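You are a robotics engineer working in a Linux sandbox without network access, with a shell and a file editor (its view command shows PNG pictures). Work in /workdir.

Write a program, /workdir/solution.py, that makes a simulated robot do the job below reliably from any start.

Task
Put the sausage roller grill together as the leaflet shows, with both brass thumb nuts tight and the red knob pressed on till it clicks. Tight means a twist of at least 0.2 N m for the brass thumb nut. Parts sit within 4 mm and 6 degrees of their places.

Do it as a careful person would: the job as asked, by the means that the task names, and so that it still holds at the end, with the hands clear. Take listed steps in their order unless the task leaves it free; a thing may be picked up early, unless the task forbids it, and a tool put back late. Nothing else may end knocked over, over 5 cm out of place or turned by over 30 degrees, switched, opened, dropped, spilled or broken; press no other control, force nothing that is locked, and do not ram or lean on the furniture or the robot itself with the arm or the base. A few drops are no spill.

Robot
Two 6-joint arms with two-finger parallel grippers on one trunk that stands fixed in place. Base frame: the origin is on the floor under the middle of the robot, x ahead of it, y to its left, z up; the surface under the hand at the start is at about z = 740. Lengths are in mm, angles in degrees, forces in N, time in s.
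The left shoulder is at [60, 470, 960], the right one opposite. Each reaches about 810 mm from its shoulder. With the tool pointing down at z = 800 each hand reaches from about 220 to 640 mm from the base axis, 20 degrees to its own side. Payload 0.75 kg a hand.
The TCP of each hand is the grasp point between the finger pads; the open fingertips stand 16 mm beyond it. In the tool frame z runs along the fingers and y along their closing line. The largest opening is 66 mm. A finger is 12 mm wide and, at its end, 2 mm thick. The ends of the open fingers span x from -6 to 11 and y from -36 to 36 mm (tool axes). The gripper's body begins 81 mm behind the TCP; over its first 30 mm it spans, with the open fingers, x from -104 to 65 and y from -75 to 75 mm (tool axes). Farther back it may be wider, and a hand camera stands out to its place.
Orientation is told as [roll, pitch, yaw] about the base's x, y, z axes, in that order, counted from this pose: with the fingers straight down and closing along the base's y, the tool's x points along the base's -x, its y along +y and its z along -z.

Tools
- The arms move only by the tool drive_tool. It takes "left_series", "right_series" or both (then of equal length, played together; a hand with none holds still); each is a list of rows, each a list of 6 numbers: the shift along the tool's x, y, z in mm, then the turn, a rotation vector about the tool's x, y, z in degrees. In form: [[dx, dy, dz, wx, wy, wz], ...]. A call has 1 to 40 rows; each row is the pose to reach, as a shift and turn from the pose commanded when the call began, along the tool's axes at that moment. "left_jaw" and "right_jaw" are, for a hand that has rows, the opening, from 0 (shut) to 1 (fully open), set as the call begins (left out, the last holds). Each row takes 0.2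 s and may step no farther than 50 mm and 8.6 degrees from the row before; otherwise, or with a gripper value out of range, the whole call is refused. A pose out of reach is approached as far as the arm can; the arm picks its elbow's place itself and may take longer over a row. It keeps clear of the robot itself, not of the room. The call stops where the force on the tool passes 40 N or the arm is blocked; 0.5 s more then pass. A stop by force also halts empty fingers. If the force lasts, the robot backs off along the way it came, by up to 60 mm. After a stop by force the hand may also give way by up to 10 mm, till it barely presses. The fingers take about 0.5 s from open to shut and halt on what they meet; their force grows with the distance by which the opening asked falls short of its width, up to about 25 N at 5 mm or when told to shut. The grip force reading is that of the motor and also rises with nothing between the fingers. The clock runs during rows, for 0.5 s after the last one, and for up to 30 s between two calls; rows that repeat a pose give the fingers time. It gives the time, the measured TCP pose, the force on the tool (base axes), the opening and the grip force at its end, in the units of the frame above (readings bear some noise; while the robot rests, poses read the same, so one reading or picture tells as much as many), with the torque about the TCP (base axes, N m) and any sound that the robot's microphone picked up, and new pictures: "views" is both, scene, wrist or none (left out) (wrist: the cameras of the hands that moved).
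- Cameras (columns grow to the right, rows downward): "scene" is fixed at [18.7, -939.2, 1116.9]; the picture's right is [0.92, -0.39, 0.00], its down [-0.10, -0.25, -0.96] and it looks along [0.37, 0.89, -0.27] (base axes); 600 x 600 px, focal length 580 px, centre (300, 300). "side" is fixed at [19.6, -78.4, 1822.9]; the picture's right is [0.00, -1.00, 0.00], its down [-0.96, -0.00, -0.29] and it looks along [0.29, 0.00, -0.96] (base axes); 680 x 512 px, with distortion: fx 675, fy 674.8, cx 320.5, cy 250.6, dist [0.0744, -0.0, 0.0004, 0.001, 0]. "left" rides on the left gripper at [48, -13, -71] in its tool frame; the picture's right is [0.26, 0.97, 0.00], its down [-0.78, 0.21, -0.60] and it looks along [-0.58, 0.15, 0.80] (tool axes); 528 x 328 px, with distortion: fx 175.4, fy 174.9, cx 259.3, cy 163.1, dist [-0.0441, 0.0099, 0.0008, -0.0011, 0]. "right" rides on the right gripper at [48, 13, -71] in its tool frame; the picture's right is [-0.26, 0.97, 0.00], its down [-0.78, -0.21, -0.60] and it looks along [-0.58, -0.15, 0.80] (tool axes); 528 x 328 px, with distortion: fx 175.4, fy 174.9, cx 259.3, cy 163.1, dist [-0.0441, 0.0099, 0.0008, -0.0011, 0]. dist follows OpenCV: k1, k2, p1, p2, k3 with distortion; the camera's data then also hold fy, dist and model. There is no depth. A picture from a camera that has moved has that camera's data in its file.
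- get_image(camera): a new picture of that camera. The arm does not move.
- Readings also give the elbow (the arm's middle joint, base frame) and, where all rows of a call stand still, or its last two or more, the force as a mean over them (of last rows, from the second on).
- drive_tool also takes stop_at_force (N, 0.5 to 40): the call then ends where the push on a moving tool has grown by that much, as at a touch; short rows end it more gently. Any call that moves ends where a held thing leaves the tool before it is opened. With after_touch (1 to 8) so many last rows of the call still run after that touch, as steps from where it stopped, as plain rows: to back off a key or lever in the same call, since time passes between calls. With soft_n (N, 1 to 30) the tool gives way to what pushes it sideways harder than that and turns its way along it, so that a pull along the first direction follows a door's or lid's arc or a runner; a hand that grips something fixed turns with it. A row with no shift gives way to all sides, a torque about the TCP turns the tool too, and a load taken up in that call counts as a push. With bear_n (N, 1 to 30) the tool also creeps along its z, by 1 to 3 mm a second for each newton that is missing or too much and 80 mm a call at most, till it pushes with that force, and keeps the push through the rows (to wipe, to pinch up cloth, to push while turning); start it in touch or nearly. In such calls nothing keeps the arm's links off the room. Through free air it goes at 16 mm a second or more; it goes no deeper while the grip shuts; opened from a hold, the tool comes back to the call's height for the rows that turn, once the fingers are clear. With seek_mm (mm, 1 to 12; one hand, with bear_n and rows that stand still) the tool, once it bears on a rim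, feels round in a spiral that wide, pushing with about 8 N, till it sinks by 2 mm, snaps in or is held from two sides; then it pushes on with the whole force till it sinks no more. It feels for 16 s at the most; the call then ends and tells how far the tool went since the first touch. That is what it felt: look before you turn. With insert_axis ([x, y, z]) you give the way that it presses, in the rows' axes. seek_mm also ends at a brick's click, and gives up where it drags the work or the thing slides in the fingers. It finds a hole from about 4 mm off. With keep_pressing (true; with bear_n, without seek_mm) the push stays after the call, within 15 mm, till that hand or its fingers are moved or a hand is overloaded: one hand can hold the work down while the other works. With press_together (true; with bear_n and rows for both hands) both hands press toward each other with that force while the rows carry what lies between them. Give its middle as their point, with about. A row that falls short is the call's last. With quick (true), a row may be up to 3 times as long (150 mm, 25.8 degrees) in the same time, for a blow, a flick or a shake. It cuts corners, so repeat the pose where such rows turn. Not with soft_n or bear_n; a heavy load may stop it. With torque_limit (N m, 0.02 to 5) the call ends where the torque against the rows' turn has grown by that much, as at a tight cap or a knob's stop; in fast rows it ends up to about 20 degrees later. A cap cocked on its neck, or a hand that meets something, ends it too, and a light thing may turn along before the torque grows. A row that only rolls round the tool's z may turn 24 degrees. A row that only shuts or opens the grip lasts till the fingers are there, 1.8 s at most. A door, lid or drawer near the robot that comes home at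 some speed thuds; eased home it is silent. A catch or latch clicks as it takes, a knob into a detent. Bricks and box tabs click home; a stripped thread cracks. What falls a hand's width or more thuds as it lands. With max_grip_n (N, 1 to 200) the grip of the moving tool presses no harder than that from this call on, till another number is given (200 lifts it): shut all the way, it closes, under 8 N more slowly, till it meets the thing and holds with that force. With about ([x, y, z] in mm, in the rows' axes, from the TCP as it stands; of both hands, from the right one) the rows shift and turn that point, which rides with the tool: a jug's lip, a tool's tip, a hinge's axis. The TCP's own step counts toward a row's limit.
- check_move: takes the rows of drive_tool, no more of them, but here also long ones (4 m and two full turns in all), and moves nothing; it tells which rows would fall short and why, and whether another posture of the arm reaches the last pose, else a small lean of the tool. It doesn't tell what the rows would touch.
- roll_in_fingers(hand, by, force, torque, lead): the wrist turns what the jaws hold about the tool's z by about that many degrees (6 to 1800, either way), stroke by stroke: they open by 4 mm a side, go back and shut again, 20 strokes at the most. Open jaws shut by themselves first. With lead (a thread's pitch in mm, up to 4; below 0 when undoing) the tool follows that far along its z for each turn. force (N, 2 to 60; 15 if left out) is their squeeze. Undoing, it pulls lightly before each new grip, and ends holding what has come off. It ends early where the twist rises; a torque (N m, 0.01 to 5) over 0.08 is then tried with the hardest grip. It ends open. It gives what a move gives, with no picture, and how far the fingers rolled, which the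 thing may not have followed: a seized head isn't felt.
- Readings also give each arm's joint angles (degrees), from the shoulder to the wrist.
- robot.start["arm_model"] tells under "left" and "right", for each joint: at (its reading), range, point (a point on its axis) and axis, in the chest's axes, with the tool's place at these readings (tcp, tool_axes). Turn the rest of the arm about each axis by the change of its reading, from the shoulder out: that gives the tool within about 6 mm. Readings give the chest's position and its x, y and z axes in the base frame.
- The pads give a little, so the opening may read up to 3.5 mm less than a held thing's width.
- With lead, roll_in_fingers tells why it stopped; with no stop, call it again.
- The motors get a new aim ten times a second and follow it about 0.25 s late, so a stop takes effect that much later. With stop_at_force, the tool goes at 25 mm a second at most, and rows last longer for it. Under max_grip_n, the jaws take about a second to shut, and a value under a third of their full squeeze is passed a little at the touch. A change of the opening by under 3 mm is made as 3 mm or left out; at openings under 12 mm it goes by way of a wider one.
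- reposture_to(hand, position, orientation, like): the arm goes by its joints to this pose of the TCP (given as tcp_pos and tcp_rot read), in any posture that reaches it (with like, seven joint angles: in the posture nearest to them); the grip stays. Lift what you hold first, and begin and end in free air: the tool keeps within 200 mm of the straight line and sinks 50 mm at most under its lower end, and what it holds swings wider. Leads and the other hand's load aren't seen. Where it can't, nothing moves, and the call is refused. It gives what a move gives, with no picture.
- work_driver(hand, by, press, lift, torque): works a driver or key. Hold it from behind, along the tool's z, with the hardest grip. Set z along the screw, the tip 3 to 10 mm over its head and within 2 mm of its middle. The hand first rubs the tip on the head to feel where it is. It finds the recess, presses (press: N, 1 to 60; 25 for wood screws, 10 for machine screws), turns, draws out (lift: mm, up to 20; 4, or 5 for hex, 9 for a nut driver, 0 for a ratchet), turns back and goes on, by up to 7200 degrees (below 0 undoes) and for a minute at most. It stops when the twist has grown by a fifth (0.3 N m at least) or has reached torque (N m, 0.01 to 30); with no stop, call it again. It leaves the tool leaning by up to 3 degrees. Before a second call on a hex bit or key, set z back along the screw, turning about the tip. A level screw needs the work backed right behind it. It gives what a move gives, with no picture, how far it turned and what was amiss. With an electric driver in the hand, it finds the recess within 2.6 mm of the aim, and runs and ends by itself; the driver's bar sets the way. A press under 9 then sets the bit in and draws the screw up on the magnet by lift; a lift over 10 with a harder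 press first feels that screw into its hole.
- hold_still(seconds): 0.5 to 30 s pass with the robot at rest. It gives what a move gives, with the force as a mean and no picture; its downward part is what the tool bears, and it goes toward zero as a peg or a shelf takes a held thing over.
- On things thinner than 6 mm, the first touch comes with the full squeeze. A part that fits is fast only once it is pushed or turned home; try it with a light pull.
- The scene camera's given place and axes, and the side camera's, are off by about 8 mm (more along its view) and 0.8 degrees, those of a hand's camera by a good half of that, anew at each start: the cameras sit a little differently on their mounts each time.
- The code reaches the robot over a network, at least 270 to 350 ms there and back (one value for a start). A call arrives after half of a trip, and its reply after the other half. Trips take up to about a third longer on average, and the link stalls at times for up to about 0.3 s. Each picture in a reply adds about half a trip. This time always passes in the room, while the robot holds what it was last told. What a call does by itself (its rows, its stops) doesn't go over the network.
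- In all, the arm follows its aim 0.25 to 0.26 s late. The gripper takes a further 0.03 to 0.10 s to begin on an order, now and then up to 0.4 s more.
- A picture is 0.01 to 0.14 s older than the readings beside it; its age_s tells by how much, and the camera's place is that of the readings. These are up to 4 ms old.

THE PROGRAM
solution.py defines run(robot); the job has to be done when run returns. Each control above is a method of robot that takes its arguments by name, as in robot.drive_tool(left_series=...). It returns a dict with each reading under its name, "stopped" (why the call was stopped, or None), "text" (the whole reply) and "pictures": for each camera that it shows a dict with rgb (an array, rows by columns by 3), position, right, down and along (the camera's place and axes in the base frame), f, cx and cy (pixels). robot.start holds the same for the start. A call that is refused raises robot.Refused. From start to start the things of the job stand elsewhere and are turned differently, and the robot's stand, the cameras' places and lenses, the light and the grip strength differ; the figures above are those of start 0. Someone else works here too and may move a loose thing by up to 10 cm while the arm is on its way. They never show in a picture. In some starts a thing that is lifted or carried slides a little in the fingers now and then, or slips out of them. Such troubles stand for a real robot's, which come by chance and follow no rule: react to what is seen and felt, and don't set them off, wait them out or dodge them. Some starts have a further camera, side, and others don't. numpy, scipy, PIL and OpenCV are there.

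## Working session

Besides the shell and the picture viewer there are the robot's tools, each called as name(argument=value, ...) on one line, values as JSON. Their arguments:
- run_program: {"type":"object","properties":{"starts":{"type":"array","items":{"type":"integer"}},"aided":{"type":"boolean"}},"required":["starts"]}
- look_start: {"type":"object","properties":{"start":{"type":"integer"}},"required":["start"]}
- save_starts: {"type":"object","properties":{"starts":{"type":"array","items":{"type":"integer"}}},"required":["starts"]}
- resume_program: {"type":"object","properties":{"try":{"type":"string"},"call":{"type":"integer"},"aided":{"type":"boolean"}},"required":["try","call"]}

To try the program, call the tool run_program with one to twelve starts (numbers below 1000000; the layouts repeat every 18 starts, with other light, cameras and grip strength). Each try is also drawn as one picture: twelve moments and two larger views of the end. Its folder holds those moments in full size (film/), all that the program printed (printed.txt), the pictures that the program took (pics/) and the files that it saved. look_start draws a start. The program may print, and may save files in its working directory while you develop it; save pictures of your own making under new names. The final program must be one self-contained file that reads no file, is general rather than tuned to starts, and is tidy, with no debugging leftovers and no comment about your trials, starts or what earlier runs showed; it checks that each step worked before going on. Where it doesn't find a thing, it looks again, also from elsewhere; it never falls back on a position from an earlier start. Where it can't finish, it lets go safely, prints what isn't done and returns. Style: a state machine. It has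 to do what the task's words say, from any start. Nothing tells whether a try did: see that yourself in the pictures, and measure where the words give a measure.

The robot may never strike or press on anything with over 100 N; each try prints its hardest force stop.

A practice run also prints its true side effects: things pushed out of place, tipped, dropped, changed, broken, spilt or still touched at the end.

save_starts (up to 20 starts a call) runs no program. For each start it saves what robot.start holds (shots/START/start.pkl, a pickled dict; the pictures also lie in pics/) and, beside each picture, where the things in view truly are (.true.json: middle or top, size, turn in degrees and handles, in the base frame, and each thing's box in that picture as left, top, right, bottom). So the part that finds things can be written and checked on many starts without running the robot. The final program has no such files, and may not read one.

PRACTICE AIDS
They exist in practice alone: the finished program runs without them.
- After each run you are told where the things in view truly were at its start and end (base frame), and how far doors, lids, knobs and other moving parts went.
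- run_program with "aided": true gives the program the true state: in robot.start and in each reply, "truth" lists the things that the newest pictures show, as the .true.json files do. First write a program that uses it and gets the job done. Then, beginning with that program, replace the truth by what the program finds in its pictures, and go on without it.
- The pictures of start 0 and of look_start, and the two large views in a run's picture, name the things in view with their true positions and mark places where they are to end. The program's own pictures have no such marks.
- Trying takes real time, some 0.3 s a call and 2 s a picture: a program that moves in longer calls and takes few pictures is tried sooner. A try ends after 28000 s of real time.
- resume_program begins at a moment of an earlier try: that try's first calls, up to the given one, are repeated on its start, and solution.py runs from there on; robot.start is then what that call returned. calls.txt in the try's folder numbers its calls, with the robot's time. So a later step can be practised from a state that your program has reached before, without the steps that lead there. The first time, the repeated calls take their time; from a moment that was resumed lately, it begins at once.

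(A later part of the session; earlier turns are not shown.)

```bash
cd /workdir; ls; wc -l src/*.py dev/*.py solution.py
```

```text
__pycache__
dev
lst.py
mont.py
pics
runs
shots
solution.py
src
start0
tmp
zoom.py
   104 src/a_geometry.py
   129 src/b_shapes.py
   197 src/c_picture.py
   161 src/d_parts.py
   179 src/e_arm.py
   291 src/f_world.py
   119 src/g_cell.py
   128 src/h_plan.py
   112 src/i_handling.py
    24 dev/ba0.py
    41 dev/base0.py
    44 dev/cal1.py
    56 dev/cal2.py
    31 dev/em.py
    31 dev/env.py
    56 dev/fing.py
    22 dev/fr.py
    24 dev/kin.py
    85 dev/parts.py
     9 dev/plot.py
    24 dev/t1.py
     7 dev/t2.py
    33 dev/t3.py
    24 dev/t4.py
    27 dev/t5.py
    27 dev/t6.py
    27 dev/t7.py
    10 dev/t8.py
    17 dev/t9.py
    28 solution.py
  2067 total
```

```bash
cd /workdir; cat src/a_geometry.py src/b_shapes.py src/d_parts.py
```

```text
"""Puts the sausage roller grill together: pan, five rollers, two keeper bars, two thumb nuts, knob.

The hand cameras match edge models of the parts to every picture. One filter keeps the poses of the
parts and the errors of the arms, so all moves are planned in true coordinates. Units: mm and degrees.
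"""
import collections
import functools
import itertools

import cv2
import numpy as np
from scipy.spatial import ConvexHull
from scipy.spatial.transform import Rotation

# ---------------------------------------------------------------- geometry

X, Y, Z = np.eye(3)
DOWN = np.diag([-1.0, 1.0, -1.0])
RAD = np.pi / 180


def unit(v):
    v = np.asarray(v, float)
    return v / np.maximum(np.linalg.norm(v, axis=-1, keepdims=True), 1e-12)


def norm(v):
    return float(np.linalg.norm(v))


def turn(vector):
    """The rotation matrix of a rotation vector."""
    return cv2.Rodrigues(np.asarray(vector, float) * RAD)[0]


def turn_vector(rotation):
    return Rotation.from_matrix(rotation[:3, :3]).as_rotvec(degrees=True)


def frame(position=(0, 0, 0), rotation=None):
    pose = np.eye(4)
    pose[:3, 3] = position
    if rotation is not None:
        pose[:3, :3] = rotation
    return pose


def flat(x, y, z, yaw=0.0):
    return frame((x, y, z), turn(yaw * Z))


def inverse(pose):
    return frame(-pose[:3, :3].T @ pose[:3, 3], pose[:3, :3].T)


def apply(pose, points):
    return np.asarray(points, float) @ pose[:3, :3].T + pose[:3, 3]


def shifted(pose, shift):
    return frame(pose[:3, 3] + shift, pose[:3, :3])


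def nudged(pose, twist):
    """The pose after a shift and a turn about its own origin, both along the outer axes."""
    return frame(pose[:3, 3] + twist[:3], turn(twist[3:]) @ pose[:3, :3])


def difference(pose, start):
    """The twist with which nudged() takes start to pose."""
    return np.r_[pose[:3, 3] - start[:3, 3], turn_vector(pose[:3, :3] @ start[:3, :3].T)]


def yaw_of(pose):
    return float(np.degrees(np.arctan2(pose[1, 0], pose[0, 0])))


def heading(angle):
    return np.array([np.cos(angle * RAD), np.sin(angle * RAD), 0.0])


def wrap(angle):
    return (angle + 180) % 360 - 180


def angle_between(a, b):
    return float(np.degrees(np.arccos(np.clip(unit(a) @ unit(b), -1, 1))))


def swing(a, b):
    """The least rotation that takes direction a to direction b."""
    axis = np.cross(a, b)
    return turn((unit(axis) if norm(axis) > 1e-9 else across(a)[0]) * angle_between(a, b))


def across(axis):
    """Two unit vectors at right angles to the axis and to each other."""
    first = unit(np.cross(X if abs(unit(axis)[0]) < 0.9 else Y, axis))
    return first, np.cross(unit(axis), first)


def pointing(yaw, tilt=0.0, azimuth=0.0):
    """A tool that points down with some yaw, and then leans so that its tip swings toward an azimuth."""
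    return turn(tilt * heading(azimuth - 90)) @ turn(yaw * Z) @ DOWN


# ---------------------------------------------------------------- shapes

NOTHING, STEEL, BLUE, BLACK, BRASS, RED, WOOD, INK = range(8)
COLOURS = np.array([[140, 140, 140], [150, 150, 150], [70, 112, 160], [42, 42, 44], [170, 130, 35],
                    [170, 45, 55], [115, 82, 48], [14, 14, 14]], float)
BORDER, DARK_LINE = 0, 1
FAR = 30.0


class Shape:
    """Convex solids, and the edges, rods and printed marks that a camera can see on them."""

    def __init__(self):
        self.solids, self.curves, self.rods, self.skin = [], [], [], []

    def solid(self, corners, material):
        corners = np.asarray(corners, float)
        hull = ConvexHull(corners)
        planes = np.unique(hull.equations.round(7), axis=0)
        for a, b in {tuple(sorted(pair)) for face in hull.simplices for pair in itertools.combinations(face, 2)}:
            self.skin.append(np.linspace(corners[a], corners[b], min(int(norm(corners[b] - corners[a]) / 5), 40) + 2))
        middle = (corners.min(0) + corners.max(0)) / 2
        self.skin.append(corners.mean(0)[None])
        self.solids.append((planes, material, middle, np.linalg.norm(corners - middle, axis=1).max()))

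    def line(self, a, b, kind=BORDER, inside=NOTHING, step=1.5):
        a, b = np.asarray(a, float), np.asarray(b, float)
        count = max(1, int(norm(b - a) / step + 0.37))
        share = (np.arange(count)[:, None] + 0.5) / count
        self.curves.append((a + share * (b - a), np.tile((b - a) / count, (count, 1)), kind, inside))

    def loop(self, corners, inside=NOTHING):
        for a, b in zip(corners, np.roll(corners, -1, axis=0)):
            self.line(a, b, inside=inside)

    def ring(self, centre, axis, radius, inside=NOTHING, count=32):
        u, v = across(axis)
        angle = np.arange(count)[:, None] * 2 * np.pi / count
        along = (v * np.cos(angle) - u * np.sin(angle)) * radius * 2 * np.pi / count
        self.curves.append((centre + radius * (u * np.cos(angle) + v * np.sin(angle)), along, BORDER, inside))

    def prism(self, base, shift, material, edges=True):
        base = np.asarray(base, float)
        self.solid(np.r_[base, base + shift], material)
        if edges:
            self.loop(base)
            self.loop(base + shift)
            for corner in base:
                self.line(corner, corner + shift)

    def box(self, xs, ys, zs, material, edges=True):
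        base = [(xs[0], ys[0], zs[0]), (xs[1], ys[0], zs[0]), (xs[1], ys[1], zs[0]), (xs[0], ys[1], zs[0])]
        self.prism(base, (zs[1] - zs[0]) * Z, material, edges)

    def rod(self, a, b, radius, material, rings=(True, True)):
        a, b = np.asarray(a, float), np.asarray(b, float)
        u, v = across(b - a)
        angle = np.arange(16)[:, None] * np.pi / 8
        self.prism(a + radius * (u * np.cos(angle) + v * np.sin(angle)), b - a, material, edges=False)
        self.rods.append((a, b, radius))
        for end in itertools.compress((a, b), rings):
            self.ring(end, b - a, radius, count=48 if radius > 10 else 16)

    def finish(self):
        self.points = np.concatenate([c[0] for c in self.curves])
        self.steps = np.concatenate([c[1] for c in self.curves])
        self.kinds = np.concatenate([np.full(len(c[0]), c[2]) for c in self.curves])
        self.insides = np.concatenate([np.full(len(c[0]), c[3]) for c in self.curves])
        skin = np.concatenate(self.skin)
        self.skin = skin[np.unique((skin / 2).round(), axis=0, return_index=True)[1]]
        self.low, self.high = skin.min(0), skin.max(0)
        return self

    def gap(self, points):
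        """How near the nearest of the points comes, up to FAR; below zero where one lies inside."""
        points = points[((points > self.low - FAR) & (points < self.high + FAR)).all(1)]
        if not len(points):
            return FAR
        return min(FAR, *((points @ planes[:, :3].T + planes[:, 3]).max(1).min() for planes, *_ in self.solids))

    def gap_to_box(self, point):
        return norm(point - np.clip(point, self.low, self.high))

    def outline(self, eye):
        """Points on all edges as seen from the eye, their steps, kinds and the colour to their left."""
        points, steps = [self.points], [self.steps]
        for a, b, radius in self.rods:
            axis = unit(b - a)
            toward = eye - a - axis * ((eye - a) @ axis)
            near = min(radius / max(norm(toward), 1e-6), 1.0)
            count = max(1, int(norm(b - a) / 1.5 + 0.37))
            share = (np.arange(count)[:, None] + 0.5) / count
            for side in (-1, 1):
                out = near * unit(toward) + side * np.sqrt(1 - near ** 2) * np.cross(axis, unit(toward))
                points.append(a + share * (b - a) + radius * out)
                steps.append(np.tile((b - a) / count, (count, 1)))
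        points, steps = np.concatenate(points), np.concatenate(steps)
        more = np.zeros(len(points) - len(self.points), int)
        return points, steps, np.r_[self.kinds, more], np.r_[self.insides, more]

    def cast(self, eye, rays):
        """How many ray lengths each ray goes until it meets the shape, and the material there."""
        depth, material = np.full(len(rays), np.inf), np.zeros(len(rays), int)
        lengths = (rays ** 2).sum(1)
        for planes, stuff, middle, radius in self.solids:
            offset = middle - eye
            close = np.flatnonzero(offset @ offset - (rays @ offset) ** 2 / lengths < radius ** 2)
            if not len(close):
                continue
            slope = rays[close] @ planes[:, :3].T
            slope[slope == 0] = 1e-12
            reach = -(planes[:, :3] @ eye + planes[:, 3]) / slope
            enter = np.where(slope < 0, reach, -np.inf).max(1)
            leave = np.where(slope > 0, reach, np.inf).min(1)
            hit = (enter < leave) & (enter > 0) & (enter < depth[close])
            depth[close[hit]], material[close[hit]] = enter[hit], stuff
        return depth, material


def gap_between(these, those):
    """The least gap, up to FAR, between two lists of (shape, pose) pairs."""
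    least = FAR
    for (first, first_pose), (second, second_pose) in itertools.product(these, those):
        relative = inverse(second_pose) @ first_pose
        if second.gap_to_box(apply(relative, (first.low + first.high) / 2)) < norm(first.high - first.low) / 2 + least:
            least = min(least, second.gap(apply(relative, first.skin)), first.gap(apply(inverse(relative), second.skin)))
    return least


# ---------------------------------------------------------------- the parts

TABLE_TOP, BOARD_TOP = 740.0, 752.0
BOARD_HALF = np.array([160.0, 440.0])
BODY_HALF = np.array([100.0, 123.5])
WALLS = (-52.5, 117.5)
BAY_MIDDLE, BAY_FLOOR, SLOT_BOTTOM, WALL_TOP = 32.5, 46.0, 80.0, 108.0
SLOTS = 33.0 * np.arange(-2, 3)
STUD_X, STUD_TOP, PIN_TOP = 90.0, 131.5, 122.0
SPINDLE, BOX_TOP = np.array([-45.3, -95.0, 73.5]), 60.0
ROLLER_RADIUS, PIN_RADIUS, CRADLE_HEIGHT = 12.5, 3.5, 21.5
BAR_HEIGHT, NUT_HEIGHT, NUT_BOSS, NUT_RADIUS, KNOB_HEIGHT, KNOB_RADIUS = 10.5, 16.0, 7.0, 13.0, 21.5, 17.5
FINGERTIP, PAD_MIDDLE = 16.0, 3.0


def rectangle(half, z=0.0):
    return np.array([(-half[0], -half[1], z), (half[0], -half[1], z), (half[0], half[1], z), (-half[0], half[1], z)])


def board_shape():
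    shape = Shape()
    shape.prism(rectangle(BOARD_HALF), (TABLE_TOP - BOARD_TOP) * Z, BLUE, edges=False)
    for z in (0, TABLE_TOP - BOARD_TOP):
        shape.loop(rectangle(BOARD_HALF, z))
    return shape.finish()


def body_shape():
    """x runs from the label to the back, y from the control box to the far wall."""
    shape, (deep, wide), feet = Shape(), BODY_HALF, 3.0
    box_side, bay = WALLS[0] - 6, (WALLS[0] + 6, WALLS[1] - 6)
    shape.box((-deep, deep), (box_side, wide), (feet, BAY_FLOOR), STEEL, edges=False)
    shape.box((-deep, deep), (-wide, box_side), (feet, BOX_TOP), STEEL, edges=False)
    shape.box((deep - 6, deep), bay, (BAY_FLOOR, 69), STEEL)
    shape.loop(rectangle(BODY_HALF, feet))
    shape.loop(rectangle((deep, (wide + box_side) / 2), BOX_TOP) + (box_side - wide) / 2 * Y)
    shape.loop(rectangle((deep, (bay[1] - bay[0]) / 2), BAY_FLOOR) + BAY_MIDDLE * Y)
    for x in (-deep, deep):
        for y, low, high in ((-wide, feet, BOX_TOP), (box_side, BOX_TOP, WALL_TOP), (bay[0], BAY_FLOOR, WALL_TOP),
                             (bay[1], BAY_FLOOR, WALL_TOP), (wide, feet, WALL_TOP)):
            shape.line((x, y, low), (x, y, high))
    notch = [(-7.5, WALL_TOP), (-4.6, WALL_TOP - 3.3), (-4.6, SLOT_BOTTOM)]
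    notch += [(-x, z) for x, z in reversed(notch)]
    comb = [(-deep, WALL_TOP)] + [(slot + x, z) for slot in SLOTS for x, z in notch] + [(deep, WALL_TOP)]
    for wall in WALLS:
        shape.box((-deep, deep), (wall - 6, wall + 6), (BAY_FLOOR, SLOT_BOTTOM), STEEL, edges=False)
        for tooth in np.split(np.array([(-deep, SLOT_BOTTOM), *comb, (deep, SLOT_BOTTOM)]), range(5, 34, 6)):
            shape.prism([(x, wall - 6, z) for x, z in tooth], 12 * Y, STEEL, edges=False)
        for ((xa, za), (xb, zb)), y in itertools.product(itertools.pairwise(comb), (wall - 6, wall + 6)):
            shape.line((xa, y, za), (xb, y, zb))
        for x, z in comb:
            shape.line((x, wall - 6, z), (x, wall + 6, z))
        for x, top in ((-STUD_X, STUD_TOP), (STUD_X, PIN_TOP)):
            shape.rod((x, wall, WALL_TOP), (x, wall, top), 2.8, STEEL, (False, True))
    dial = np.r_[SPINDLE[:2], BOX_TOP]
    shape.rod(dial, SPINDLE, 2.8, STEEL, (False, True))
    shape.ring(np.array([41, -95.5, BOX_TOP + 1]), Z, 4.3, RED, 16)
    for angle in np.linspace(-117.6, 117.6, 11):
        dot = dial + 24.3 * heading(angle)
        for way in (heading(angle), heading(angle + 90)):
            shape.line(dot - 5 * way, dot + 5 * way, DARK_LINE, step=10)
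    for x in np.linspace(-60, 60, 13):
        shape.line((x, -wide, 14), (x, -wide, 39.7), DARK_LINE, step=8)
    shape.loop(np.array([(-deep, 98, 9), (-deep, -34, 9), (-deep, -34, 27.3), (-deep, 98, 27.3)]), RED)
    return shape.finish()


def pan_shape():
    """The origin lies under the middle of the tray, and the handle points along -x."""
    shape, deep, wide, high = Shape(), 94.2, 77.5, 15.2
    shape.box((-deep, deep), (-wide, wide), (0, 2), STEEL, edges=False)
    for side in (-1, 1):
        shape.box(sorted((side * deep, side * (deep - 2.5))), (-wide, wide), (0, high), STEEL, edges=False)
        shape.box((-deep, deep), sorted((side * wide, side * (wide - 2.5))), (0, high), STEEL, edges=False)
    for z in (0, high):
        corners = rectangle((deep, wide), z)
        for a, b in zip(corners, np.roll(corners, -1, axis=0)):
            shape.line(a + 5 * unit(b - a), b - 5 * unit(b - a))
    shape.box((-117.8, -deep), (-21.3, 21.3), (2, 18.4), BLACK)
    return shape.finish()


def roller_shape():
    shape = Shape()
    shape.rod(-74 * Y, 74 * Y, ROLLER_RADIUS, STEEL)
    for end in (-Y, Y):
        shape.rod(74 * end, 78 * end, 10.5, STEEL, (False, True))
        shape.rod(78 * end, 94 * end, PIN_RADIUS, STEEL, (False, True))
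    return shape.finish()


def bar_shape():
    shape = Shape()
    shape.prism(rectangle((100, 7.7)), BAR_HEIGHT * Z, BLACK)
    for x in (-STUD_X, STUD_X):
        shape.ring(np.array([x, 0, BAR_HEIGHT]), Z, 3.7, INK, 20)
    return shape.finish()


def nut_shape():
    shape = Shape()
    shape.rod(NUT_BOSS * Z, NUT_HEIGHT * Z, NUT_RADIUS, BRASS)
    shape.rod(0 * Z, NUT_BOSS * Z, 7, BRASS, (True, False))
    shape.ring(NUT_HEIGHT * Z, Z, 2.6, INK, 16)
    return shape.finish()


def knob_shape():
    shape = Shape()
    shape.rod(0 * Z, KNOB_HEIGHT * Z, KNOB_RADIUS, RED)
    return shape.finish()


def cradle_shape():
    shape = Shape()
    for rail in ((80.4, 90.5), (-90.5, -80.4)):
        shape.box((-135, 135), rail, (0, 17.2), WOOD)
        for x, side in itertools.product(1 + 58 * np.arange(-2, 3), (-1, 1)):
            shape.box(sorted((x + 3.5 * side, x + 13 * side)), rail, (17.2, 24.1), WOOD)
    for x in (-87.2, 87.2):
        shape.box((x - 8, x + 8), (-80.4, 80.4), (0, 4.6), WOOD)
    return shape.finish()


def finger_shape(side):
    """One finger in tool axes, with its pad at y = 0."""
    shape, mirror = Shape(), np.array([1, side, 1])
    far_tip, near_tip, back_tip = mirror * [(-1, 0, FINGERTIP), (8.6, 0, FINGERTIP), (8.6, 2, FINGERTIP)]
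    far_root, back_root = mirror * [(-26.1, 6.8, -55), (16.9, 20.2, -25)]
    rest = mirror * [(-1, 2, FINGERTIP), (17, 4, -25), (-26.1, 20.2, -55), (20, 6.8, -45), (20, 28, -45)]
    shape.solid([far_tip, near_tip, back_tip, far_root, back_root, *rest], BLACK)
    profile = ((20, -38), (27, -45), (31, -52), (31, -62), (-28, -58), (-28, -80), (22, -80))
    shape.solid(mirror * [(x, y, z) for x, z in profile for y in (6, 28)], BLACK)
    for a, b in ((far_tip, near_tip), (far_tip, far_root), (back_tip, back_root)):
        shape.line(a, b, step=0.8)
    return shape.finish()


def hand_shape():
    """The gripper's body and the housings on either side of it, in tool axes."""
    shape = Shape()
    shape.box((-30, 30), (-75, 75), (-115, -81), BLACK)
    shape.box((-104, 30), (-30, 30), (-200, -81), BLACK)
    shape.box((30, 65), (-35, 35), (-115, -75), BLACK)
    return shape.finish()


def room_shape():
    """The table, and the room behind the board where the leaflet leans, in the board's frame."""
    shape, table = Shape(), TABLE_TOP - BOARD_TOP
    shape.box((-600, 600), (-900, 900), (table - 100, table), NOTHING)
    shape.prism([(180, -330, table), (420, -330, table), (420, -330, 260), (290, -330, 260)], 660 * Y, NOTHING)
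    return shape.finish()


SHAPES = {"board": board_shape(), "body": body_shape(), "pan": pan_shape(), "roller": roller_shape(),
          "bar": bar_shape(), "nut": nut_shape(), "knob": knob_shape(), "cradle": cradle_shape()}
SEATS = [frame((1 + 58 * k, 0, CRADLE_HEIGHT)) for k in range(-2, 3)]
FINGERS, HAND, ROOM = (finger_shape(-1), finger_shape(1)), hand_shape(), room_shape()
```

```bash
cd /workdir; cat src/c_picture.py src/e_arm.py
```

```text
# ---------------------------------------------------------------- pictures and edge matching

OPPONENT = np.array([[1 / 3, 1 / 3, 1 / 3], [-1, 0, 1], [-0.5, 1, -0.5]])
OPPONENT_SPREAD = np.array([0.55, 0.16, 0.12])
PEAKS = 4


class Picture:
    """One picture, its lens and the camera pose that came with it."""

    def __init__(self, data):
        self.rgb = np.asarray(data["rgb"], np.float32)[..., :3]
        self.height, self.width = self.rgb.shape[:2]
        self.focal = np.array([data["f"], data.get("fy", data["f"])], float)
        self.centre = np.array([data["cx"], data["cy"]], float) - 0.5
        self.dist = np.array(data.get("dist", np.zeros(5)), float)
        left, _, right = np.linalg.svd(np.c_[data["right"], data["down"], data["along"]])
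        self.given = frame(data["position"], left @ right)
        level = self.rgb.mean(2)
        grey = (np.ptp(self.rgb, axis=2) < 0.25 * level) & (level > 50) & (self.rgb.max(2) < 245)
        if grey.sum() > 2000:
            cast = np.median(self.rgb[grey] / level[grey, None], axis=0)
            self.rgb = self.rgb / cast.astype(np.float32)
        smooth = cv2.GaussianBlur(self.rgb @ OPPONENT.T.astype(np.float32), (0, 0), 0.7)
        self.level = cv2.GaussianBlur(smooth[..., 0], (0, 0), 2.5) + 15
        self.opponent = smooth
        self.slope = [cv2.Sobel(smooth, cv2.CV_32F, dx, 1 - dx, ksize=3, scale=1 / 8) / self.level[..., None]
                      for dx in (1, 0)]

    def project(self, points):
        """The pixels of points given in the camera's frame."""
        x, y = (points[..., :2] / np.maximum(points[..., 2:], 1e-3)).T
        k1, k2, p1, p2, k3 = self.dist
        r2 = np.minimum(x * x + y * y, 9.0)
        gain = 1 + r2 * (k1 + r2 * (k2 + r2 * k3))
        bent = np.array([x * gain + 2 * p1 * x * y + p2 * (r2 + 2 * x * x),
                         y * gain + 2 * p2 * x * y + p1 * (r2 + 2 * y * y)]).T
        return bent * self.focal + self.centre

    def rays(self, pixels):
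        """The directions of pixels in the camera's frame."""
        pixels = np.atleast_2d(pixels).astype(float)
        rays = np.c_[(pixels - self.centre) / self.focal, np.ones(len(pixels))]
        for _ in range(8):
            rays[:, :2] += (pixels - self.project(rays)) / self.focal
        return rays

    def shows(self, pixels, border=3):
        return ((pixels > border) & (pixels < [self.width - 1 - border, self.height - 1 - border])).all(-1)

    def looks_like(self, material):
        """Which pixels could show a material."""
        level = self.opponent[..., 0]
        tint = self.opponent[..., 1:] / (level[..., None] + 15) / [0.25, 0.1]
        coloured = np.array([BLUE, BRASS, RED, WOOD])
        strength = tint @ unit(COLOURS[coloured] @ OPPONENT[1:].T / [0.25, 0.1]).T
        if material in coloured:
            return (coloured[strength.argmax(-1)] == material) & (strength.max(-1) > (0.9 if material == BLUE else 1.3))
        board = level[strength[..., 0] > 2]
        board = np.median(board) if len(board) > 500 else 0.8 * np.median(level)
        if material == BLACK:
            return (level < 0.95 * board) & (strength.max(-1) < 1.6)
        return (level > 0.75 * board) & (strength.max(-1) < 1.1)

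    def beyond_board(self):
        """One for the pixels that do not lie well inside the outline of the board's blue."""
        blue = cv2.morphologyEx(self.looks_like(BLUE).astype(np.uint8), cv2.MORPH_OPEN, np.ones((3, 3)))
        _, labels, stats, _ = cv2.connectedComponentsWithStats(blue)
        areas, inside = np.r_[0, stats[1:, cv2.CC_STAT_AREA]], np.zeros(blue.shape, np.float32)
        for label in np.flatnonzero(areas > max(150, areas.max() / 8)):
            cv2.fillConvexPoly(inside, cv2.convexHull(cv2.findNonZero((labels == label).astype(np.uint8))), 1)
        return 1 - cv2.erode(inside, np.ones((9, 9)))

    @staticmethod
    def read(image, pixels):
        return cv2.remap(image, pixels.astype(np.float32), None, cv2.INTER_LINEAR, borderMode=cv2.BORDER_REPLICATE)


def cast_all(things, eye, rays):
    """Depth, material and index of the first of the (shape, pose) pairs that each ray meets."""
    depth, material, owner = np.full(len(rays), np.inf), np.zeros(len(rays), int), np.full(len(rays), -1)
    for index, (shape, pose) in enumerate(things):
        local = inverse(pose)
        near, stuff = shape.cast(apply(local, eye), rays @ local[:3, :3].T)
        nearer = near < depth
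        depth[nearer], material[nearer], owner[nearer] = near[nearer], stuff[nearer], index
    return depth, material, owner


class Edges:
    """The model edges that a camera should see, each with the picture's edges that lie near it."""

    def __init__(self, picture, camera, things, wanted, spacing=4.0):
        eye, view = camera[:3, 3], inverse(camera)
        rows = []
        for index in wanted:
            shape, pose = things[index]
            points, steps, kinds, insides = shape.outline(apply(inverse(pose), eye))
            points, steps = apply(pose, points), steps @ pose[:3, :3].T
            local = apply(view, points)
            pixels = picture.project(local)
            along = picture.project(local + 0.01 * steps @ view[:3, :3].T) * 100 - pixels * 100
            length = np.linalg.norm(along, axis=1)
            keep = (local[:, 2] > 8) & picture.shows(pixels) & (length > 0.05)
            keep &= (np.diff(np.cumsum(np.minimum(length, spacing) * keep) // spacing, prepend=0) > 0) | (kinds > 0)
            rows.append((points[keep], pixels[keep], unit(along[keep]), kinds[keep], insides[keep],
                         np.full(keep.sum(), index), np.flatnonzero(keep)))
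        points, pixels, along, kinds, insides, owner, number = (np.concatenate(c) for c in zip(*rows))
        normals = np.c_[-along[:, 1], along[:, 0]]
        count = len(points)
        beside = picture.rays(np.r_[pixels + 1.2 * normals, pixels - 1.2 * normals]) @ camera[:3, :3].T
        depth, material, _ = cast_all(things, eye, np.r_[points - eye, beside])
        distance = np.linalg.norm(points - eye, axis=1)
        keep = (1 - depth[:count]) * distance < 0.6
        ahead, behind = material[count:2 * count], np.where(insides > 0, insides, material[2 * count:])
        self.points, self.pixels, self.normals = points[keep], pixels[keep], normals[keep]
        self.owner, self.number = owner[keep], number[keep]
        local = apply(view, self.points)
        moved = picture.project(local[:, None] + 0.01 * view[:3, :3].T[None]) if len(local) else np.zeros((0, 3, 2))
        self.gain = ((moved - self.pixels[:, None]) * self.normals[:, None]).sum(2) * 100
        self.kinds, self.ahead, self.behind = kinds[keep], ahead[keep], behind[keep]

    def search(self, picture, reach):
        """Looks across each model edge for changes of the colours that should meet there."""
        kinds, ahead, behind = self.kinds, self.ahead, self.behind
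        ticks = np.arange(-reach - 1, reach + 1.1, 0.5)
        spots = self.pixels[:, None] + ticks[None, :, None] * self.normals[:, None]
        slope_x, slope_y = (picture.read(slope, spots) for slope in picture.slope)
        nx, ny = self.normals[:, 0, None, None], self.normals[:, 1, None, None]
        over, along = slope_x * nx + slope_y * ny, slope_y * nx - slope_x * ny
        first, second = COLOURS[ahead] @ OPPONENT.T, COLOURS[behind] @ OPPONENT.T
        change = (first - second) / ((first[:, :1] + second[:, :1]) / 2 + 15)
        change[(np.minimum(ahead, behind) == NOTHING) & (np.maximum(ahead, behind) != BLACK), 0] = 0
        contrast = np.linalg.norm(change / OPPONENT_SPREAD, axis=1)
        self.telling = contrast > 1.1
        blend = change / OPPONENT_SPREAD ** 2 / np.maximum(contrast, 1e-6)[:, None] ** 2
        signed = (np.einsum("ntc,nc->nt", over, blend) - 0.6 * np.abs(np.einsum("ntc,nc->nt", along, blend))) / 0.12
        plain = (np.hypot(over[..., 0], 0.5 * over[..., 1]) - 0.6 * np.hypot(along[..., 0], 0.5 * along[..., 1])) / 0.05
        response = np.where(self.telling[:, None], signed, plain)
        dark = kinds == DARK_LINE
        if dark.any():
            grey = picture.read(picture.opponent[..., 0], spots[dark])
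            sides = np.minimum(np.roll(grey, 6, axis=1), np.roll(grey, -6, axis=1))
            depth = cv2.GaussianBlur(grey, (7, 1), 2.0, sigmaY=0)
            valley = (depth <= np.roll(depth, 1, axis=1)) & (depth < np.roll(depth, -1, axis=1))
            response[dark] = np.where(valley, (sides - grey) / (sides + 15) / 0.15, 0)
        left, middle, right = response[:, :-2], response[:, 1:-1], response[:, 2:]
        height = np.where((middle >= left) & (middle > right) & (middle > 0.12), middle, 0)
        height *= picture.shows(spots[:, 1:-1], 1)
        border = (np.minimum(ahead, behind) == NOTHING) & (np.maximum(ahead, behind) == BLUE)
        if reach > 6 and border.any():
            height[border] *= picture.read(picture.beyond_board, spots[border, 1:-1])
        exact = ticks[1:-1] + 0.25 * (right - left) / np.maximum(2 * middle - left - right, 1e-6)
        if dark.any():
            left, middle, right = depth[:, :-2], depth[:, 1:-1], depth[:, 2:]
            exact[dark] = ticks[1:-1] + 0.25 * (left - right) / np.maximum(left + right - 2 * middle, 1e-6)
        rank = np.argsort(-np.tanh(height) + np.abs(ticks[1:-1]) * 0.3 / reach * (height > 0), axis=1)[:, :PEAKS]
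        self.strengths = np.tanh(np.take_along_axis(height, rank, 1)) ** 2
        self.offsets = np.take_along_axis(exact, rank, 1) * (self.strengths > 0)
        self.telling |= dark

    def jacobian(self, pivot):
        """Pixels across each edge for a twist of its point about the pivot."""
        return np.c_[self.gain, np.cross(self.points - pivot, self.gain) * RAD]

    def weigh(self, shifts, blur):
        """For edges shifted by so many pixels: the weight of each match, its offset and its score."""
        fit = self.strengths * np.exp(-0.5 * ((self.offsets - shifts[..., None]) / blur) ** 2)
        total = fit.sum(-1)
        return total / (total + 0.15), (fit * self.offsets).sum(-1) / (total + 1e-9), np.log1p(total / 0.3)

    def solve(self, jacobian, mean, covariance, blurs, starts=1, noise=2.5, rows=None):
        """The parameters that lay the model's edges best on the picture's, and the information gained."""
        worth = np.where(self.telling, 1.0, 0.6) / noise ** 2 * (1 if rows is None else rows)
        prior = np.linalg.inv(covariance)
        spread = np.random.default_rng(0).standard_normal((starts, len(mean))) @ np.linalg.cholesky(covariance).T
        guesses = (mean + spread) * (np.arange(starts) > 0)[:, None]
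        for step, blur in enumerate(blurs):
            weight, offset, score = self.weigh(guesses @ jacobian.T, blur)
            if step >= len(blurs) // 3 and len(guesses) > 6:
                best = np.argsort(-self.merit(score, worth, guesses - mean, prior))[:max(6, len(guesses) // 2)]
                guesses, weight, offset = guesses[best], weight[best], offset[best]
            weight = weight * worth / max(1.0, blur / 1.5)
            gained = np.einsum("hn,ni->hin", weight, jacobian) @ jacobian
            pull = (weight * offset) @ jacobian + prior @ mean
            guesses = np.linalg.solve(gained + prior, pull[..., None])[..., 0]
        weight, _, score = self.weigh(guesses @ jacobian.T, blurs[-1])
        best = int(np.argmax(self.merit(score, worth, guesses - mean, prior)))
        self.weight = weight[best]
        return guesses[best], gained[best]

    @staticmethod
    def merit(score, worth, away, prior):
        return score @ worth - 0.5 * ((away @ prior) * away).sum(1)


# ---------------------------------------------------------------- the arms

JOINT_AXES = np.array([Z, Y, Y, X, Y, X])
TOOL_AXES = np.c_[-Z, Y, X]
UPPER_ARM, FOREARM, HAND_LENGTH, OPEN = 305.8, 300.0, 199.7, 66.0
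LINKS = np.array([0 * X, UPPER_ARM * Z, FOREARM * X, 0 * X, HAND_LENGTH * X, 0 * X])
JOINT_RANGE = np.array([(-120, 120), (-85, 79), (-76, 74), (-150, 150), (8, 123), (-171, 171)], float)


def forward(base, joints):
    """The tool's pose, and its twist for each degree of each joint."""
    pose, origins, axes = base, [], []
    for axis, link, angle in zip(JOINT_AXES, LINKS, joints):
        origins.append(pose[:3, 3])
        axes.append(pose[:3, :3] @ axis)
        rotation = turn(axis * angle)
        pose = pose @ frame(rotation @ link, rotation)
    return pose @ frame(rotation=TOOL_AXES), np.c_[np.cross(axes, pose[:3, 3] - origins) * RAD, axes].T


def backward(base, pose):
    """The joint angles, elbow up, that bring the tool to a pose or as near as the arm is long."""
    local = inverse(base) @ pose
    wrist = apply(local, -HAND_LENGTH * Z)
    span = min(norm(wrist), UPPER_ARM + FOREARM - 0.1)
    at_shoulder = np.arccos(np.clip((span ** 2 + UPPER_ARM ** 2 - FOREARM ** 2) / (2 * span * UPPER_ARM), -1, 1))
    at_elbow = np.arccos(np.clip((UPPER_ARM ** 2 + FOREARM ** 2 - span ** 2) / (2 * UPPER_ARM * FOREARM), -1, 1))
    slew = np.arctan2(wrist[1], wrist[0]) / RAD
    lift = (np.arctan2(norm(wrist[:2]), wrist[2]) - at_shoulder) / RAD
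    elbow = 90 - at_elbow / RAD
    rest = (turn(slew * Z) @ turn((lift + elbow) * Y)).T @ local[:3, :3] @ TOOL_AXES.T
    hand = np.arctan2(rest[1, 0], -rest[2, 0]), np.arccos(np.clip(rest[0, 0], -1, 1)), np.arctan2(rest[0, 1], rest[0, 2])
    return np.r_[slew, lift, elbow, np.degrees(hand)]


def lag(joints, lean):
    """How far each joint's aim lies from the joint: its sag, and its friction, which opposes the way it leans."""
    upper, fore = joints[1] * RAD, (joints[1] + joints[2]) * RAD
    load = np.array([0, 0.6 * np.sin(upper) + 0.55 * np.cos(fore), np.cos(fore), 0, 0, 0])
    friction = np.array([0.16, 0.3, 0.15, 0.1, 0.1, 0.22]) + np.array([0, 0.5, 0.2, 0, 0, 0]) * np.abs(load)
    return lean * friction - np.array([0, 1.15, 0.55, 0, 0, 0]) * load


class Arm:
    """One arm: its readings, what is known of their errors, and moves to true poses."""

    def __init__(self, robot, name):
        self.robot, self.name = robot, name
        self.side = 1 if name == "left" else -1
        self.shoulder = frame(np.add(robot.start["chest position"], robot.start["arm_model"][name]["point"][1]))
        self.base, self.offsets, self.slack = self.shoulder, np.zeros(6), np.zeros(6)
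        self.take(robot.start)
        self.lean, self.goal, self.aim, self.touching = np.zeros(6), self.joints, self.joints, False
        self.partner = None
        self.picture, self.seen_from = None, self.reading
        self.mount = inverse(self.reading) @ Picture(robot.start["pictures"][name]).given

    def take(self, reply):
        """Takes in the readings of a reply."""
        rotation = Rotation.from_euler("xyz", reply[self.name + "_tcp_rot"], degrees=True).as_matrix() @ DOWN
        self.reading = frame(reply[self.name + "_tcp_pos"], rotation)
        self.joints = backward(self.shoulder, self.reading)
        self.opening = reply[self.name + "_gripper_width"]
        self.force = np.array(reply.get(self.name + "_mean force", reply[self.name + "_contact_force"]))
        self.reply = reply

    @property
    def pose(self):
        return self.placed(self.joints)

    @property
    def camera(self):
        return self.pose @ self.mount

    def outfit(self, pose=None, opening=None):
        """The shapes and poses of the fingers and the gripper's body."""
        pose, opening = self.pose if pose is None else pose, self.opening if opening is None else opening
        return [(finger, pose @ frame(side * opening / 2 * Y)) for finger, side in zip(FINGERS, (-1, 1))] + [(HAND, pose)]

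    def solve(self, pose):
        return backward(self.base, nudged(pose, -self.slack)) - self.offsets

    def margin(self, pose):
        """By how many degrees the joints keep within their ranges at a pose."""
        joints = self.solve(pose)
        return float(np.minimum(joints - JOINT_RANGE[:, 0], JOINT_RANGE[:, 1] - joints).min())

    def placed(self, joints):
        """The true pose of the tool at some joint readings."""
        return nudged(forward(self.base, joints + self.offsets)[0], self.slack)

    def route(self, start, pose, straight=True, speed=1.0):
        """Joint angles, one set for each row, on the way from some joint angles to a pose."""
        here, shares = self.placed(start), np.linspace(0, 1, 25)
        if straight:
            twist = difference(pose, here)
            way = np.array([start] + [self.solve(nudged(here, twist * share)) for share in shares[1:]])
        else:
            way = start + shares[:, None] * (self.solve(pose) - start)
        way = np.clip(way, *JOINT_RANGE.T)
        steps = [difference(b, a) for a, b in itertools.pairwise(self.placed(joints) for joints in way)]
        rows = np.cumsum([1e-9] + [max(norm(s[:3]) / 34, norm(s[3:]) / 6.5) / speed + 1e-9 for s in steps])
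        ticks = np.linspace(0, rows[-1], int(rows[-1]) + 2)[1:]
        return list(np.array([np.interp(ticks, rows, column) for column in way.T]).T)

    def begin(self):
        """The joint angles that a move starts from: in touch with something, those that it was last sent to."""
        if not self.touching:
            self.goal = self.joints
            self.aim = self.goal + lag(self.goal, self.lean)
        return self.goal

    def aims(self, way):
        """The aims that lead the joints along a way in spite of sag and friction."""
        aims = []
        for goal in way:
            moves = np.abs(goal - self.goal) > 0.03
            self.lean, self.goal = np.where(moves, np.sign(goal - self.goal), self.lean), np.where(moves, goal, self.goal)
            aims.append(self.goal + lag(self.goal, self.lean))
        return aims

    def rows(self, aims):
        """The rows of one call that lead through the first aims, and the aims that are left."""
        start = last = forward(self.shoulder, self.aim)[0]
        rows, aims = [], list(aims)
        while aims and len(rows) < 36:
            self.aim = aims.pop(0)
            goal = forward(self.shoulder, self.aim)[0]
            twist = difference(goal, last)
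            count = int(max(norm(twist[:3]) / 49, norm(twist[3:]) / 8.4)) + 1
            for share in np.arange(1, count + 1) / count:
                step = inverse(start) @ nudged(last, twist * share)
                rows.append(np.r_[step[:3, 3], turn_vector(step)].tolist())
            last = goal
        return rows, aims

    def call(self, control, **arguments):
        reply = getattr(self.robot, control)(**arguments)
        for arm in (self, self.partner):
            arm.take(reply)
        if reply["stopped"]:
            self.goal = self.aim = self.joints
        return not reply["stopped"]

    def follow(self, way, jaw=None, **options):
        """Leads the joints along a way, and tells whether nothing stopped them."""
        if jaw is not None:
            options[self.name + "_jaw"] = float(np.clip(jaw / OPEN, 0, 1))
        aims = self.aims(way)
        while aims:
            rows, aims = self.rows(aims)
            if not self.call("drive_tool", **{self.name + "_series": rows}, **options):
                return False
        return True

    def move(self, *poses, speed=1.0, **options):
        """Goes through true poses on straight lines."""
        way = [self.begin()]
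        for pose in poses:
            way += self.route(way[-1], pose, speed=speed)
        return self.follow(way[1:], **options)

    def grip(self, opening, rows=3, **options):
        return self.follow([self.begin()] * rows, jaw=opening, **options)

    def settle(self, pose, point=(0, 0, 0), within=0.6, tries=6):
        """Corrects what a move has left, so that a point that rides with the tool is at its place."""
        for _ in range(tries):
            here = self.pose
            miss, askew = apply(pose, point) - apply(here, point), norm(difference(pose, here)[3:]) > 0.6
            if norm(miss * [1, 1, 0.5]) < within and not askew:
                return True
            rates = forward(self.base, self.joints + self.offsets)[1]
            rates = rates[:3] + np.cross(rates[3:].T * RAD, here[:3, :3] @ point).T
            step = self.solve(pose) - self.joints if askew else np.r_[np.linalg.solve(rates[:, :3], miss), 0, 0, 0]
            self.follow(self.begin() + step * np.array([[0.5], [1]]))
        return False
```

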